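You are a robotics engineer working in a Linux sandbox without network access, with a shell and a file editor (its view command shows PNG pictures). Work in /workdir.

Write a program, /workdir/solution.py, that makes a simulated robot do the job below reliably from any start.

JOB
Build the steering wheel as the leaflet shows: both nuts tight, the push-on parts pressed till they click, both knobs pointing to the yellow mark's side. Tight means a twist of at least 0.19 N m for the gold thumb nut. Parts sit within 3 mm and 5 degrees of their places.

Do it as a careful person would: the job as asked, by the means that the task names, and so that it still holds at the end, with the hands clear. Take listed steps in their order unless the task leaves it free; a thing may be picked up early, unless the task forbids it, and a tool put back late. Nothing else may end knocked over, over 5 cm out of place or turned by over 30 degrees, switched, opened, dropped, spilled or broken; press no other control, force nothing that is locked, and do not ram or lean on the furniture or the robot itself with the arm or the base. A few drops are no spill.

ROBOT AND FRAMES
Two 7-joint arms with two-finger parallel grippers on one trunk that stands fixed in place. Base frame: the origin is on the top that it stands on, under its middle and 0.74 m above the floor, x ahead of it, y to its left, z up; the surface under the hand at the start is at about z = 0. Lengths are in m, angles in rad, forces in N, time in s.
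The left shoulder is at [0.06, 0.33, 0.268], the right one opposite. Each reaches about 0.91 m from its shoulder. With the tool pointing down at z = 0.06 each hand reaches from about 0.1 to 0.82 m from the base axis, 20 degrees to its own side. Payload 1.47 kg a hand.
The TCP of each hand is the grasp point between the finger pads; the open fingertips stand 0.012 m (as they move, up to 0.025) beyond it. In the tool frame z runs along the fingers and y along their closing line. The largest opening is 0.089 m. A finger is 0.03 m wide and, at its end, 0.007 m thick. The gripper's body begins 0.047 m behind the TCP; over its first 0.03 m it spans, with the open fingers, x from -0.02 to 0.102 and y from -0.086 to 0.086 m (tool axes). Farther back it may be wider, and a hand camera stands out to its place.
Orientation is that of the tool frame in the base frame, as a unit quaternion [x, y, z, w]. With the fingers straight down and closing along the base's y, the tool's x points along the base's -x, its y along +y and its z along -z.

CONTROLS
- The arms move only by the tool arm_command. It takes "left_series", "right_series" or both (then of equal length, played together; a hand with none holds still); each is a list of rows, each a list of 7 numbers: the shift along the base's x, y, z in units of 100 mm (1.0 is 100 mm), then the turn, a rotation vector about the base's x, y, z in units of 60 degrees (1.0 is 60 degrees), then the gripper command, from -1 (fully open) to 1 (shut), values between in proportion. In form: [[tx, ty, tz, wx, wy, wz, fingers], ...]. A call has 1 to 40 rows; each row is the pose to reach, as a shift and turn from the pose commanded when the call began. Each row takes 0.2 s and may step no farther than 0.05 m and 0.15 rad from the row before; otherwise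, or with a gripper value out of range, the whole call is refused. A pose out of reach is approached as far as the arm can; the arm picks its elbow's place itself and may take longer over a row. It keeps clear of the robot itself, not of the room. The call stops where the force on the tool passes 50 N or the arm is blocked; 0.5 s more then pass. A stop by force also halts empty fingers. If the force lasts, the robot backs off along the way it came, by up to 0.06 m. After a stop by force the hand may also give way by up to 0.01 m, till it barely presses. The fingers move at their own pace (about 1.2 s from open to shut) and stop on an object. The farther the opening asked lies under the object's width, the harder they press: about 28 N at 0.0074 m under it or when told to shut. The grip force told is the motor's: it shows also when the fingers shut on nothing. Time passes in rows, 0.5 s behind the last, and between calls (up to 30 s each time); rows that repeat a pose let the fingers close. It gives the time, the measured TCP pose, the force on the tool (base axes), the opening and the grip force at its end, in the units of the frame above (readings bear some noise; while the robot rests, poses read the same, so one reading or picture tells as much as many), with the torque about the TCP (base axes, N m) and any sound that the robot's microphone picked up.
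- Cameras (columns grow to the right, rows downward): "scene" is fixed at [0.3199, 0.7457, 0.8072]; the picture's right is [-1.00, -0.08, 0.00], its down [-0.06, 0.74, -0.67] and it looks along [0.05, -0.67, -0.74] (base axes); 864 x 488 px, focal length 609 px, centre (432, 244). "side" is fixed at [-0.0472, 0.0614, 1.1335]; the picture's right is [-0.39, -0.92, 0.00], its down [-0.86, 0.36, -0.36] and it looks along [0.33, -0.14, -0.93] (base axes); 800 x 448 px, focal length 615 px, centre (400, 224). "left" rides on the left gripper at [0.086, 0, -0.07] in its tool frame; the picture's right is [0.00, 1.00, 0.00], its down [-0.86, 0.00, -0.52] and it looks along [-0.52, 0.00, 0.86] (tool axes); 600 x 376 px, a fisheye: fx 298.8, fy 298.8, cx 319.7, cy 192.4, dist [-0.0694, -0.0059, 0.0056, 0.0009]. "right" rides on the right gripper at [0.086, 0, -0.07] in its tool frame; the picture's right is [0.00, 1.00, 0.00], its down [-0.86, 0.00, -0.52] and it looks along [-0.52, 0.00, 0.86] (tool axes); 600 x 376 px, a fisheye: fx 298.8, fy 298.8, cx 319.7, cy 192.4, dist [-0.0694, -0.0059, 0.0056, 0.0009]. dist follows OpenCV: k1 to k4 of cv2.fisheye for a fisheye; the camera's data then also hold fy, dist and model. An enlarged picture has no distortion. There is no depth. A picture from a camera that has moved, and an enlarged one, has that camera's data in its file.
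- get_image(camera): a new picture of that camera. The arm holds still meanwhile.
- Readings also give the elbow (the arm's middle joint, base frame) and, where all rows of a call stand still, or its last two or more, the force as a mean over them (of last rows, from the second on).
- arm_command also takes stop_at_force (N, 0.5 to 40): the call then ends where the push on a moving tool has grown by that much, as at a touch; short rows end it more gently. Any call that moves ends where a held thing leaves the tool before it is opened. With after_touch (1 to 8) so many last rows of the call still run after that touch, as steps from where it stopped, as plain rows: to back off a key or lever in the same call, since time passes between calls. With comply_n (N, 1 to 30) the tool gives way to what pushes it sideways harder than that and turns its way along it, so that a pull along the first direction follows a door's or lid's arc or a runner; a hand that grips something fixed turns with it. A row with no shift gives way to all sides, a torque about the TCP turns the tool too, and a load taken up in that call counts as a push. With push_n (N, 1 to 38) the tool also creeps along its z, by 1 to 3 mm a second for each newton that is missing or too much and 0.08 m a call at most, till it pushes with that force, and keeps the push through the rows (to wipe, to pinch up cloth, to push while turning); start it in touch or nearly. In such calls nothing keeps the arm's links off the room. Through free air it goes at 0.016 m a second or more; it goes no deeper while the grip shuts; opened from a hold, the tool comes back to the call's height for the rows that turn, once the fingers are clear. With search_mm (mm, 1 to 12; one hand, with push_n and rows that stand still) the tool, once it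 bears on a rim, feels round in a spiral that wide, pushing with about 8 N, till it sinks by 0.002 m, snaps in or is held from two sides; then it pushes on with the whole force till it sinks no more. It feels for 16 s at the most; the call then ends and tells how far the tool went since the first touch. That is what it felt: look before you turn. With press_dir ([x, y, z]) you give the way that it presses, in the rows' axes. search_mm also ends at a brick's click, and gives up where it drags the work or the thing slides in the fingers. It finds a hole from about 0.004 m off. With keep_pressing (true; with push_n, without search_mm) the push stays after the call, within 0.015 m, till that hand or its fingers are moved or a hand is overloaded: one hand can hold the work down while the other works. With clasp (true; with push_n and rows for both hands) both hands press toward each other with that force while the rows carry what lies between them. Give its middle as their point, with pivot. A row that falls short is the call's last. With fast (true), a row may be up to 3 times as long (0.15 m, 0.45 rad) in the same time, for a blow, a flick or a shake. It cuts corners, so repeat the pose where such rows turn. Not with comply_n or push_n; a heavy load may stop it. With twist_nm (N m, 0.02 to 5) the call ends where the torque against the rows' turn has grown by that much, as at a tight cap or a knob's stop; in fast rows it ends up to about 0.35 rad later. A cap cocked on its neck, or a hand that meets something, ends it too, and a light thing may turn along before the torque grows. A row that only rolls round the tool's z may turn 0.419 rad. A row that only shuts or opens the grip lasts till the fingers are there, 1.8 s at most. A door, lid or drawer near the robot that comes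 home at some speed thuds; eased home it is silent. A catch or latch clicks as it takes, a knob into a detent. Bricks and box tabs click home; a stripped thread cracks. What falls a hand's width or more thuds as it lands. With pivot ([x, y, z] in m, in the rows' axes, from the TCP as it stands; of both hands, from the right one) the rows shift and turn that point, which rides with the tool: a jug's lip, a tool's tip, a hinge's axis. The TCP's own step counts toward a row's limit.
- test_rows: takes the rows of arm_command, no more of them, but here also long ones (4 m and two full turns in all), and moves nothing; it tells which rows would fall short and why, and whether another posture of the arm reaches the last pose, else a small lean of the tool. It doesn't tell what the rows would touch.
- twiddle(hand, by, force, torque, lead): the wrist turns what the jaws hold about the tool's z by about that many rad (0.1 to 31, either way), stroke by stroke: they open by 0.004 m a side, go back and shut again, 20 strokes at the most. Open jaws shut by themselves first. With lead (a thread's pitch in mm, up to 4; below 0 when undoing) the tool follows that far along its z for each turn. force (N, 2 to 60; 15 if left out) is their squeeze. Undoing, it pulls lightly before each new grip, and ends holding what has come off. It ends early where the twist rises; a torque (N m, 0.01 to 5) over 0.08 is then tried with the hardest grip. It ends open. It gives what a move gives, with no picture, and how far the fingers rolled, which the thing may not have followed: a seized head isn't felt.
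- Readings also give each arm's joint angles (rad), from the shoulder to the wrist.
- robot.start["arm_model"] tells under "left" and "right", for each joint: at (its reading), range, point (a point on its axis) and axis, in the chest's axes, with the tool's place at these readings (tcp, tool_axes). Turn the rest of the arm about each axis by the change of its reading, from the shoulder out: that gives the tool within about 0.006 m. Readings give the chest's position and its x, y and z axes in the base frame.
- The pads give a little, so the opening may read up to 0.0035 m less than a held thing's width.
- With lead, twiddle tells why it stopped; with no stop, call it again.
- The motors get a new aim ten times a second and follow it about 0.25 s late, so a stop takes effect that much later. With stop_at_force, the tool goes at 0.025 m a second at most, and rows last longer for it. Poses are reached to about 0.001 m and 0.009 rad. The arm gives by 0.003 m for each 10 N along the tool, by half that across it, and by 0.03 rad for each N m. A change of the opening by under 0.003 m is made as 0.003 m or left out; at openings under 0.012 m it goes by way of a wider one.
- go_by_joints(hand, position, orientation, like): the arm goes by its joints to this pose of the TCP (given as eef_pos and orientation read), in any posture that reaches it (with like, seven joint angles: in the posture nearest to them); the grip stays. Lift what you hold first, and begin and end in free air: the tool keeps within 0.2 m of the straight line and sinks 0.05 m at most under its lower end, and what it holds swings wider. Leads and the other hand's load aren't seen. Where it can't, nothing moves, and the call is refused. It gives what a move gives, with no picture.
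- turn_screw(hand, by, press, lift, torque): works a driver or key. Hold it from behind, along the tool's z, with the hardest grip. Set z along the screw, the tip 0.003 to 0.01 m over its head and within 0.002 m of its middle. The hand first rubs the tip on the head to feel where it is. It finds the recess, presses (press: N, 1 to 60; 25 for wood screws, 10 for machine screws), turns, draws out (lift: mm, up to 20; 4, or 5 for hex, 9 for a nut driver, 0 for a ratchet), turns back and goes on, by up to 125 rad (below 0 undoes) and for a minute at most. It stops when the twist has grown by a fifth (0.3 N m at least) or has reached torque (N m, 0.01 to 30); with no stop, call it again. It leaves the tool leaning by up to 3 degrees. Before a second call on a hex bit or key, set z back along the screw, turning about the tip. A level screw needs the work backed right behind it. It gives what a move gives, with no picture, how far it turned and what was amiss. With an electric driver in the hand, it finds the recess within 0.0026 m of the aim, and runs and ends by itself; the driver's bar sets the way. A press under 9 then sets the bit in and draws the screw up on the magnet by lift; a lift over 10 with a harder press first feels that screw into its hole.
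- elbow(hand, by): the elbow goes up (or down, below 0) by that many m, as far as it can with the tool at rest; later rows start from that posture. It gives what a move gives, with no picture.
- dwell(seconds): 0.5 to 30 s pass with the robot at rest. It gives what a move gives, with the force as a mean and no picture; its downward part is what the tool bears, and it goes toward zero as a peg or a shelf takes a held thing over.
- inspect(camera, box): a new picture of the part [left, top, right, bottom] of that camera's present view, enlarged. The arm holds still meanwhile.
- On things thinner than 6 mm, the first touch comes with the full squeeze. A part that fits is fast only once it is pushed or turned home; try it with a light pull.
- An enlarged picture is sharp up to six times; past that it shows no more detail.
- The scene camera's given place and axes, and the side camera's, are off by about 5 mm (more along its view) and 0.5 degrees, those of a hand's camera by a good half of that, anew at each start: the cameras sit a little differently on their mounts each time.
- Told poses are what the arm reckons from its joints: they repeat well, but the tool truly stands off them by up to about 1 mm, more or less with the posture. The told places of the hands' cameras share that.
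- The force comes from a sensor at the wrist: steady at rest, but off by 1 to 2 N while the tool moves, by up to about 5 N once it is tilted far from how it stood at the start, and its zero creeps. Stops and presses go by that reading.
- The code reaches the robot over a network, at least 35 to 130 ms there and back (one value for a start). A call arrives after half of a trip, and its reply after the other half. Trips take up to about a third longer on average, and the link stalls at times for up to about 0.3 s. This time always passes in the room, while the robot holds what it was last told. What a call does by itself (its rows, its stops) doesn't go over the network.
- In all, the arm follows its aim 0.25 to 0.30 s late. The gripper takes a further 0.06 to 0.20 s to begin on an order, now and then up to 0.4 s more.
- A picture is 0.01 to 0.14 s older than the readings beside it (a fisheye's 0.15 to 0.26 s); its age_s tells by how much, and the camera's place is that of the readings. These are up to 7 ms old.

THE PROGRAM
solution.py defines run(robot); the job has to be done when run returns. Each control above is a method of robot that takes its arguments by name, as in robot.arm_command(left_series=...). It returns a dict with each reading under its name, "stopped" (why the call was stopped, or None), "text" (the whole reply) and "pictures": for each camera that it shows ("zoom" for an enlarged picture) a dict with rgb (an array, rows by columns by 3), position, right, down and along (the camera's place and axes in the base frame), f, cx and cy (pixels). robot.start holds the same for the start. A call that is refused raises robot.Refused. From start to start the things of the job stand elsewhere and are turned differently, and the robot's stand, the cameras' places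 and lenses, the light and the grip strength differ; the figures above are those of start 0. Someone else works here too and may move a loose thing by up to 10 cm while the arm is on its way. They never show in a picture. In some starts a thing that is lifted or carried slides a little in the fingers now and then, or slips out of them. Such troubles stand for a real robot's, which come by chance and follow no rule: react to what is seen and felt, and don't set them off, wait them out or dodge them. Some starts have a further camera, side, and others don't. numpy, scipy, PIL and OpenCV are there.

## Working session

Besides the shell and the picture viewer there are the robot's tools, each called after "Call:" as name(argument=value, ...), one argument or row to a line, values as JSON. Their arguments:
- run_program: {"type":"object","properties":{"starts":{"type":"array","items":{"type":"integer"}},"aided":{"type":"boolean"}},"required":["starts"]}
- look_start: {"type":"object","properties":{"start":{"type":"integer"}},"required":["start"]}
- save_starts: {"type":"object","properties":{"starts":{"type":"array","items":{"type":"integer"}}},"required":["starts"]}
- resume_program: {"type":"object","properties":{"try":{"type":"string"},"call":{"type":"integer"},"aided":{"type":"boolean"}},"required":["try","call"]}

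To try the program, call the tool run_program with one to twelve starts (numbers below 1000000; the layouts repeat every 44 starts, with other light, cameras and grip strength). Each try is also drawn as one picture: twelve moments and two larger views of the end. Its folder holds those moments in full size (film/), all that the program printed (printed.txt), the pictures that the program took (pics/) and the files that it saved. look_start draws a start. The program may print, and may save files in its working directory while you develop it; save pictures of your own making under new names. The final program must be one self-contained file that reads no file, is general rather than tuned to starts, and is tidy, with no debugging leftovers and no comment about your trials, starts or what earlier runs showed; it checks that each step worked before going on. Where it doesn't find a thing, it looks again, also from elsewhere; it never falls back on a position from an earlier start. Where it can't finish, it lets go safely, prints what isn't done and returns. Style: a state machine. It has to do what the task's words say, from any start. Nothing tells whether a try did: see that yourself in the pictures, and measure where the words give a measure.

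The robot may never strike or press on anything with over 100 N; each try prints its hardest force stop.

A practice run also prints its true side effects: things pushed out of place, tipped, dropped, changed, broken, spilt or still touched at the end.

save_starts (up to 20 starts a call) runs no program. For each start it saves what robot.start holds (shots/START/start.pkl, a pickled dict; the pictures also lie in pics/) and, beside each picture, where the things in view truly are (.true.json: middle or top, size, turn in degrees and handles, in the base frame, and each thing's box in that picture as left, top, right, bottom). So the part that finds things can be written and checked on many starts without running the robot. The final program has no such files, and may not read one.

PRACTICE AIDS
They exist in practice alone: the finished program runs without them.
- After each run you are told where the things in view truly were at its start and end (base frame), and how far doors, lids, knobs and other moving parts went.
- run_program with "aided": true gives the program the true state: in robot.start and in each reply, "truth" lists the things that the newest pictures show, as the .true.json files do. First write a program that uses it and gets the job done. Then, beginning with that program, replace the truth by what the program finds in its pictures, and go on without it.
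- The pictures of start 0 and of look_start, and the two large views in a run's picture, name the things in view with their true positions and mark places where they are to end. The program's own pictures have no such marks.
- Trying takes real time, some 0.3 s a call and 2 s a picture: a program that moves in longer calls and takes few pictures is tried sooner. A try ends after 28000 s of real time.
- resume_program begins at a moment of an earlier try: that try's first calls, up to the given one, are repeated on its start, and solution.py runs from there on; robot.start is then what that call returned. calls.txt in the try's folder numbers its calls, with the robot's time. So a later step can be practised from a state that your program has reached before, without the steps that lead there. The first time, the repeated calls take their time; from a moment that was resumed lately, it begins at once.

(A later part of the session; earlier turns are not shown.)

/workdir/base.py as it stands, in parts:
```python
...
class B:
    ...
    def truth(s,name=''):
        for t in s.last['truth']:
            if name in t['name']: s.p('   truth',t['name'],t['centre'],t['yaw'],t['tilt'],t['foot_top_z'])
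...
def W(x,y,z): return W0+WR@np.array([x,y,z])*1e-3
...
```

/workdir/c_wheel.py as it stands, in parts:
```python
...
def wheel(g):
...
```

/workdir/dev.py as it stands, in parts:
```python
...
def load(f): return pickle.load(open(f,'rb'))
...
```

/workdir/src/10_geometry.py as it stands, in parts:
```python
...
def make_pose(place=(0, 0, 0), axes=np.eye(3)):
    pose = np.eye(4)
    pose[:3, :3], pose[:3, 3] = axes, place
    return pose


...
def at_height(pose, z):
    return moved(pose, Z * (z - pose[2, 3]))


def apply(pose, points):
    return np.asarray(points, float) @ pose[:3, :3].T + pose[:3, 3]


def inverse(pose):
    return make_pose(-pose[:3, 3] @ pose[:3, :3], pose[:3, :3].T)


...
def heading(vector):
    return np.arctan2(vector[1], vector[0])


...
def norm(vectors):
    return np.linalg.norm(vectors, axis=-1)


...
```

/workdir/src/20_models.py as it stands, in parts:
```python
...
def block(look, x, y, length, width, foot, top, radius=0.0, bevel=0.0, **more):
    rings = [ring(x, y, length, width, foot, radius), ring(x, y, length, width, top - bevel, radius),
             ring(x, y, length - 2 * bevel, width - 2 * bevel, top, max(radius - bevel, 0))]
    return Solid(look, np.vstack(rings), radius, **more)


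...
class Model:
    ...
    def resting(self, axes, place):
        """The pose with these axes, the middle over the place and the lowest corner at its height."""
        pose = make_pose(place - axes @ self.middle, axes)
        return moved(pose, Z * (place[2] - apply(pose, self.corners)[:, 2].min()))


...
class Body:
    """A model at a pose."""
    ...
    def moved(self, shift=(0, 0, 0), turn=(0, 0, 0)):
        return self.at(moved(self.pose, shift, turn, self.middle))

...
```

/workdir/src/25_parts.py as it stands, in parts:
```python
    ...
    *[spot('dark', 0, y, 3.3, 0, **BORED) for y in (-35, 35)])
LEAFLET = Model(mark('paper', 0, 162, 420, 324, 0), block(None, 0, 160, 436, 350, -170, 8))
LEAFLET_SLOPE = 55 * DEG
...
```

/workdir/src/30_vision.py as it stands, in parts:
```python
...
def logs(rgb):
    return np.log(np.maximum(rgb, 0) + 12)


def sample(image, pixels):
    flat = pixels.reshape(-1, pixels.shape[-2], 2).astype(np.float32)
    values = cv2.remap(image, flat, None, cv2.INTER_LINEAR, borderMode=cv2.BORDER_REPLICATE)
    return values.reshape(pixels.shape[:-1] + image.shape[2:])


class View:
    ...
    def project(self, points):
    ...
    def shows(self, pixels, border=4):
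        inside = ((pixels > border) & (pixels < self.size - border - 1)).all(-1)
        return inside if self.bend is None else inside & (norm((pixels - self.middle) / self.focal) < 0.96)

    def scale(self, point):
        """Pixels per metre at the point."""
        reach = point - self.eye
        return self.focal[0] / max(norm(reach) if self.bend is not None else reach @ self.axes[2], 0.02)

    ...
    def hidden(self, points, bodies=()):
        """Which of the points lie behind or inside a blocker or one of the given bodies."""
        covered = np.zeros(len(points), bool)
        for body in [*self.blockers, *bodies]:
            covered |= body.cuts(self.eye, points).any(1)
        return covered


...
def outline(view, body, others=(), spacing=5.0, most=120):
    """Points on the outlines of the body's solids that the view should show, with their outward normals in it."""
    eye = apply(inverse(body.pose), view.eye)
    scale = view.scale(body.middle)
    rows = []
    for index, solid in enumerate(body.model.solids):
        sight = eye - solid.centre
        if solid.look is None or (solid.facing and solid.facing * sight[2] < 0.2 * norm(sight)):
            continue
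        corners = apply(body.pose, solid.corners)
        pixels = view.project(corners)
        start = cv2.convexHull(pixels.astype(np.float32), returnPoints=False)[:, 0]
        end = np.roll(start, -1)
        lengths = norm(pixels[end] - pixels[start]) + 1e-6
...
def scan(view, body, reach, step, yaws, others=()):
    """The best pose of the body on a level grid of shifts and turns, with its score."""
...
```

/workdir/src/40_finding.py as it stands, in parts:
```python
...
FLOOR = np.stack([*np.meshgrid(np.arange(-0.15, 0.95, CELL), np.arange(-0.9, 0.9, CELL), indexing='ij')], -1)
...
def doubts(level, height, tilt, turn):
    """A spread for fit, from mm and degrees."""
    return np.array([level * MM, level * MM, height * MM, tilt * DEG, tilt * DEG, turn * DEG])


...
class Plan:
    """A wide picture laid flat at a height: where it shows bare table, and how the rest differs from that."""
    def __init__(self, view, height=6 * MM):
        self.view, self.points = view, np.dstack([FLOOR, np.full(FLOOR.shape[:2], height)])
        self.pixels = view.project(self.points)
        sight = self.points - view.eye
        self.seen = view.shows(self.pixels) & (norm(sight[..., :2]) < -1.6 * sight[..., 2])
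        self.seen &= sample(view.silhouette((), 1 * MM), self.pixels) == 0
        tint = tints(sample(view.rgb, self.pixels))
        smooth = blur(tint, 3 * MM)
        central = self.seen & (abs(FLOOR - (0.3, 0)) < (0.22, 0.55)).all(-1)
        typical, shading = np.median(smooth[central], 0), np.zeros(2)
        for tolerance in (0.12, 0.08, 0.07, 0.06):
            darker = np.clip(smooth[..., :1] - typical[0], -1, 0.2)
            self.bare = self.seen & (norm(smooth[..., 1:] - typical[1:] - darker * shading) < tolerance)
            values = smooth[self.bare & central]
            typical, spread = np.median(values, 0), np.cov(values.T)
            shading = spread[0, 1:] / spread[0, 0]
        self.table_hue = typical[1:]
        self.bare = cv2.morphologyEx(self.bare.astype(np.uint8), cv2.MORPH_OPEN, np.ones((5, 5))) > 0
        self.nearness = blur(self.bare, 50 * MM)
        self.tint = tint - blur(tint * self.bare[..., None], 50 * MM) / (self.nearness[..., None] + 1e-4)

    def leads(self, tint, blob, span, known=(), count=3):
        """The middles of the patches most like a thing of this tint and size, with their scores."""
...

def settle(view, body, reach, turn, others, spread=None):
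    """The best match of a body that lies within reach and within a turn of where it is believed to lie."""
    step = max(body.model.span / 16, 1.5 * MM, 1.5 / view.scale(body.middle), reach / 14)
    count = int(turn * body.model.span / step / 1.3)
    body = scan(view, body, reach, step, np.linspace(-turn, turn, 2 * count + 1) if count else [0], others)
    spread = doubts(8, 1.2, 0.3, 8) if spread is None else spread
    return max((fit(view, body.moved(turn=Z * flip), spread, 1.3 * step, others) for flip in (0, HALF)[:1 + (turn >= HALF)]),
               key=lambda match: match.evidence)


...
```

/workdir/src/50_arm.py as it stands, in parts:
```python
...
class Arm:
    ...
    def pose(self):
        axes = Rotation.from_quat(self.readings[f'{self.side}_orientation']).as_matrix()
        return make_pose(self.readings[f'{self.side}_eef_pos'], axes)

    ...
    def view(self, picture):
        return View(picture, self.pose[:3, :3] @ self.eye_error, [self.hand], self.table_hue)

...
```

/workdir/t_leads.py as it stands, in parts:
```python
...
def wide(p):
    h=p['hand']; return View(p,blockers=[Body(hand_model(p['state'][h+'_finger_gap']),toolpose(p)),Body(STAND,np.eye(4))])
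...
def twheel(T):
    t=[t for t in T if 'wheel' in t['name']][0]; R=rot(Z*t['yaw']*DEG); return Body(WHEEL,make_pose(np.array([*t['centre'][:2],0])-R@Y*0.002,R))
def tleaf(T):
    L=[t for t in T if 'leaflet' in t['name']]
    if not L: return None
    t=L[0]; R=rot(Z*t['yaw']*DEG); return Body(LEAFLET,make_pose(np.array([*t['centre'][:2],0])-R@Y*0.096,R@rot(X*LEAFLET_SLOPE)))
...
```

```bash
cd /workdir; python3 - <<'E'
import re
p='src/40_finding.py'; s=open(p).read()
old=s[s.index("        central = self.seen & (abs(FLOOR"):s.index("        for tolerance in (0.12")]
new='''        if view.table_hue is None:
            central = self.seen & (abs(FLOOR - (0.3, 0)) < (0.22, 0.55)).all(-1)
        else:
            central = self.seen & (norm(smooth[..., 1:] - view.table_hue) < 0.15)
        if central.sum() < 500:
            raise Blocked
        typical, shading = np.median(smooth[central], 0), np.zeros(2)
'''
s=s.replace(old,new)
old=s[s.index("def settle("):]
new='''def settle(view, body, reach, turn, others, spread=None, axes=np.eye(3)):
    """The best match of a body that lies within reach and within a turn of where it is believed to lie."""
    step = max(body.model.span / 16, 1.5 * MM, 1.5 / view.scale(body.middle), reach / 14)
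    count = int(turn * body.model.span / step / 1.3)
    body = scan(view, body, reach, step, np.linspace(-turn, turn, 2 * count + 1) if count else [0], others)
    spread = doubts(8, 1.2, 0.3, 8) if spread is None else spread
    flips = (0, HALF) if turn >= HALF else (0,)
    return max((fit(view, body.moved(turn=Z * flip), spread, 1.3 * step, others, axes) for flip in flips),
               key=lambda match: match.evidence)


def has_heading(kind, body):
    """Whether a turn about the upright changes how the part looks."""
    return kind.period > 0 or abs(body.pose[2, 2]) < 0.9


def recognise(view, kind, place, reach, others):
    """The best match of the kind near the place, in whichever way it rests there."""
    bodies = [Body(kind.model, kind.model.resting(rot(rest), place)) for rest in kind.rests]
    return max((settle(view, body, reach, HALF * has_heading(kind, body), others) for body in bodies),
               key=lambda match: match.evidence)


'''
s=s.replace(old,new); open(p,'w').write(s)
E
cat > t_find.py <<'E'
from t_leads import *
def mark_seen(view,wheel):
    pts=apply(wheel.pose,np.array([(0,68,46),(-22,68,46),(22,68,46)])*MM); px=view.project(pts)
    if not view.shows(px).all() or view.hidden(pts[:1]+Z*MM,[wheel]).any(): return -9
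    c=logs(sample(view.rgb,px[None])[0]); return ((c[0]-c[1:])@LOOKS['yellow']).min()
for s in map(int,sys.argv[1:]):
    T=truth(s); W=twheel(T); Lf=tleaf(T); st=load(f'shots/{s}/start.pkl'); vs=[]
    for h in('left','right'):
        p=dict(st['pictures'][h],hand=h,state=st); vs.append(('st'+h[0],wide(p)))
    for f in sorted(glob.glob(f'runs/019_start{s}/s?[lr]*.pkl')): vs.append((f.split('/')[-1][:3],wide(load(f))))
    for n,v in vs:
        t0=time.time()
        try: P=Plan(v,46*MM)
        except Blocked: print(s,n,'noplan'); continue
        o=''
        for sc,p in P.leads((-.76,.19,.02),0.07,WHEEL.span,count=2):
            m=settle(v,Body(WHEEL,make_pose(p*(1,1,0))),0.06,HALF,[]); e=inverse(W.pose)@m.body.pose
            o+=f' | W{sc:.2f} sh{m.share:.2f} su{m.support:.2f} e{norm(e[:2,3])*1e3:.0f} {heading(e[:3,0])/DEG:.0f} mk{mark_seen(v,m.body):.1f}'
        t1=time.time()
        b=Body(LEAFLET,W.pose@make_pose(Y*0.18,rot(X*LEAFLET_SLOPE)))
        m=settle(v,b,0.16,15*DEG,[W]); e=inverse(at_height(W.pose,0))[:3,:3]@(m.body.pose-Lf.pose)[:3,3]
        print(s,n,o,f'|| L sh{m.share:.2f} su{m.support:.2f} e',np.round(e*1e3),f'{heading((Lf.pose[:3,:3]@m.body.pose[:3,:3].T)[:,0])/DEG:.1f} t{t1-t0:.1f} {time.time()-t1:.1f}',flush=True)
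E
python3 t_find.py 0 3 7 9 10 19 2>&1 | cut -c1-200
```

```text
0 stl  | W0.49 sh1.00 su0.90 e2 0 mk3.0 || L sh0.00 su0.00 e [-6.  3.  0.] 1.0 t0.7 0.0
0 str  | W0.20 sh1.00 su0.90 e3 0 mk3.2 | W0.11 sh1.00 su0.90 e3 0 mk3.2 || L sh0.00 su0.00 e [-6.  3.  0.] 1.0 t1.1 0.0
0 s0l  | W0.45 sh0.87 su0.83 e2 0 mk-9.0 || L sh0.00 su0.00 e [-6.  3.  0.] 1.0 t0.6 0.0
0 s0r  | W0.22 sh1.00 su0.76 e1 0 mk1.4 | W0.15 sh0.96 su0.20 e747 90 mk-0.1 || L sh0.00 su0.00 e [-6.  3.  0.] 1.0 t1.1 0.0
0 s1l  | W0.41 sh1.00 su0.78 e1 -0 mk2.3 || L sh0.00 su0.00 e [-6.  3.  0.] 1.0 t0.6 0.0
0 s1r  | W0.44 sh1.00 su0.88 e4 0 mk3.2 || L sh0.00 su0.00 e [-6.  3.  0.] 1.0 t0.6 0.0
0 s2l  | W0.47 sh1.00 su0.60 e1 -0 mk1.5 | W0.29 sh1.00 su0.24 e699 90 mk-0.2 || L sh0.00 su0.00 e [-6.  3.  0.] 1.0 t1.1 0.0
0 s2r  | W0.53 sh1.00 su0.87 e4 0 mk3.0 || L sh0.00 su0.00 e [-6.  3.  0.] 1.0 t0.7 0.0
3 stl  | W0.45 sh1.00 su0.84 e7 -0 mk2.6 | W0.09 sh0.98 su0.24 e684 -90 mk-0.0 || L sh0.00 su0.00 e [ -2. -26.   0.] -1.0 t1.1 0.0
3 str  | W0.51 sh1.00 su0.90 e1 -0 mk2.8 || L sh0.00 su0.00 e [ -2. -26.   0.] -1.0 t0.7 0.0
3 s0l  | W0.45 sh0.87 su0.81 e5 -0 mk-9.0 | W0.09 sh1.00 su0.26 e686 -90 mk-0.0 || L sh0.00 su0.00 e [ -2. -26.   0.] -1.0 t1.1 0.0
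3 s0r  | W0.51 sh1.00 su0.75 e2 -0 mk1.5 | W0.16 sh1.00 su0.19 e743 90 mk-0.0 || L sh0.00 su0.00 e [ -2. -26.   0.] -1.0 t1.0 0.0
3 s1l  | W0.41 sh1.00 su0.68 e8 -0 mk2.4 | W0.11 sh1.00 su0.25 e725 -91 mk1.0 || L sh0.00 su0.00 e [ -2. -26.   0.] -1.0 t1.1 0.0
3 s1r  | W0.46 sh1.00 su0.77 e0 -0 mk3.2 || L sh0.00 su0.00 e [ -2. -26.   0.] -1.0 t0.6 0.0
3 s2l  | W0.46 sh1.00 su0.68 e6 -0 mk1.5 | W0.29 sh0.94 su0.22 e674 90 mk0.2 || L sh0.00 su0.00 e [ -2. -26.   0.] -1.0 t1.1 0.0
3 s2r  | W0.55 sh1.00 su0.89 e2 -0 mk3.6 | W0.09 sh0.70 su0.43 e684 89 mk-0.0 || L sh0.00 su0.00 e [ -2. -26.   0.] -1.0 t1.0 0.0
7 stl  || L sh0.00 su0.00 e [ 41. -27.   0.] -1.0 t0.1 0.0
7 str  | W0.52 sh0.91 su0.95 e7 -0 mk3.1 || L sh0.00 su0.00 e [ 41. -27.   0.] -1.0 t0.7 0.0
7 s0l  | W0.39 sh0.85 su0.80 e1 -0 mk-9.0 | W0.16 sh0.45 su0.62 e460 -0 mk-0.1 || L sh0.00 su0.00 e [ 41. -27.   0.] -1.0 t1.0 0.0
7 s0r  | W0.48 sh0.83 su0.73 e12 -0 mk-9.0 | W0.19 sh0.91 su0.16 e519 -0 mk-0.0 || L sh0.00 su0.00 e [ 41. -27.   0.] -1.0 t1.2 0.0
7 s1l  | W0.27 sh1.00 su0.68 e3 -0 mk2.4 || L sh0.00 su0.00 e [ 41. -27.   0.] -1.0 t0.6 0.0
7 s1r  | W0.51 sh1.00 su0.87 e9 -1 mk1.3 | W0.27 sh1.00 su0.10 e679 -23 mk1.8 || L sh0.00 su0.00 e [ 41. -27.   0.] -1.0 t1.2 0.0
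Traceback (most recent call last):
  File "/workdir/t_find.py", line 21, in <module>
    m=settle(v,b,0.16,15*DEG,[W]); e=inverse(at_height(W.pose,0))[:3,:3]@(m.body.pose-Lf.pose)[:3,3]
  File "sol", line 670, in settle
  File "sol", line 518, in scan
  File "sol", line 494, in outline
ValueError: need at least one array to concatenate
```

```bash
cd /workdir; python3 - <<'E'
p='src/25_parts.py'; s=open(p).read()
s=s.replace("block(None, 0, 160, 436, 350, -170, 8))","block(None, 0, 162, 426, 332, -170, 0))"); open(p,'w').write(s)
p='src/30_vision.py'; s=open(p).read()
s=s.replace("    rows = []\n    for index, solid","    rows = [np.zeros((0, 11))]\n    for index, solid"); open(p,'w').write(s)
E
python3 t_find.py 0 3 7 9 10 19 2>&1 | sed 's/ | W.*||//' | cut -c1-200
```

```text
0 stl  L sh0.67 su0.75 e [0. 2. 3.] 0.7 t0.7 0.0
0 str  L sh0.61 su0.71 e [-2.  5.  2.] -0.3 t1.1 0.0
0 s0l  L sh0.35 su0.85 e [0. 1. 3.] 0.7 t0.6 0.0
0 s0r  L sh0.26 su0.89 e [-9.  4.  1.] -0.3 t1.0 0.0
0 s1l  L sh0.45 su0.68 e [5. 2. 0.] 0.4 t0.6 0.0
0 s1r  L sh0.62 su0.52 e [-11.   5.   1.] 0.3 t0.6 0.0
0 s2l  L sh0.26 su0.89 e [12.  3.  1.] 0.3 t1.0 0.0
0 s2r  L sh0.32 su0.96 e [ 0.  8. -1.] 0.1 t0.7 0.0
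3 stl  L sh0.62 su0.78 e [-0. -5.  7.] 1.0 t1.0 0.0
3 str  L sh0.52 su0.75 e [-0. -3.  4.] 0.3 t0.6 0.0
3 s0l  L sh0.28 su0.85 e [-2.  3.  0.] 0.4 t1.0 0.0
3 s0r  L sh0.27 su0.79 e [-13.   1.  -0.] 0.8 t1.0 0.0
3 s1l  L sh0.42 su0.73 e [ 5. -3. -0.] 0.4 t1.0 0.0
3 s1r  L sh0.63 su0.52 e [-7. -0.  1.] 0.5 t0.6 0.0
3 s2l  L sh0.25 su0.92 e [19.  2.  0.] 0.8 t1.0 0.0
3 s2r  L sh0.32 su0.98 e [ 2. -0. -0.] 0.4 t0.9 0.0
7 stl  || L sh0.53 su0.87 e [ 1.  2. -0.] 0.1 t0.1 0.0
7 str  L sh0.48 su0.83 e [ 5. -7.  3.] -0.1 t0.6 0.0
7 s0l  L sh0.42 su0.86 e [ 0.  1. -0.] -0.0 t0.7 0.0
7 s0r  L sh0.25 su1.00 e [  7. -11.   1.] -0.2 t0.9 0.0
7 s1l  L sh0.71 su0.67 e [-1.  0.  2.] 0.3 t0.5 0.0
7 s1r  L sh0.45 su0.85 e [ 6. -8.  0.] 0.4 t1.0 0.0
7 s2l  L sh0.22 su0.18 e [118. -74.  -0.] 15.8 t1.0 0.0
7 s2r  L sh0.39 su0.79 e [ 3. -9.  3.] 0.3 t1.1 0.0
9 stl  L sh0.65 su0.64 e [3. 3. 3.] 0.3 t0.6 0.0
9 str  L sh0.62 su0.56 e [-2.  2.  1.] 0.0 t0.5 0.0
9 s0l  L sh0.24 su0.95 e [-46.   3.   0.] 0.0 t0.6 0.0
9 s0r  L sh0.28 su0.88 e [-11.   9.  -0.] 0.5 t0.5 0.0
9 s1l  L sh0.67 su0.76 e [-0.  3.  0.] 0.0 t1.0 0.0
9 s1r  L sh0.64 su0.82 e [-8.  2. -7.] 0.3 t1.0 0.0
9 s2l  L sh0.38 su0.79 e [4. 3. 2.] 0.5 t1.0 0.0
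9 s2r  L sh0.47 su0.73 e [-6.  4.  1.] 0.3 t0.6 0.0
10 stl  L sh0.65 su0.79 e [-0. -0.  3.] -0.0 t0.6 0.0
10 str  L sh0.62 su0.70 e [ 2. -5.  4.] -0.7 t0.6 0.0
10 s0l  L sh0.29 su1.00 e [-3. -2.  1.] 0.2 t1.0 0.0
10 s0r  L sh0.25 su0.95 e [-13.  -2.  -0.] -0.3 t0.9 0.0
10 s1l  L sh0.61 su0.78 e [-0.  2. -2.] -0.5 t1.0 0.0
10 s1r  L sh0.44 su0.75 e [-3. -5.  2.] -0.2 t0.6 0.0
10 s2l  L sh0.26 su0.92 e [ 4. -0. -0.] -0.3 t1.1 0.0
10 s2r  L sh0.34 su0.91 e [ 1. -4.  4.] -0.5 t1.0 0.0
19 stl  L sh0.59 su0.68 e [ 5. -0.  2.] 1.0 t0.6 0.0
19 str  L sh0.53 su0.60 e [ 3.  1. 10.] 0.3 t0.5 0.0
19 s0l  L sh0.36 su0.85 e [ 1. -0.  5.] 1.1 t1.1 0.0
19 s0r  L sh0.26 su0.82 e [-21.   9.  -1.] 0.4 t1.1 0.0
19 s1l  L sh0.42 su0.76 e [ 6. -1.  2.] 0.8 t1.1 0.0
19 s1r  L sh0.71 su0.44 e [-5.  3.  1.] 0.3 t1.1 0.0
19 s2l  L sh0.27 su1.00 e [15.  1.  0.] 0.6 t1.1 0.0
19 s2r  L sh0.34 su0.98 e [ 9.  7. -1.] -0.0 t1.1 0.0
```

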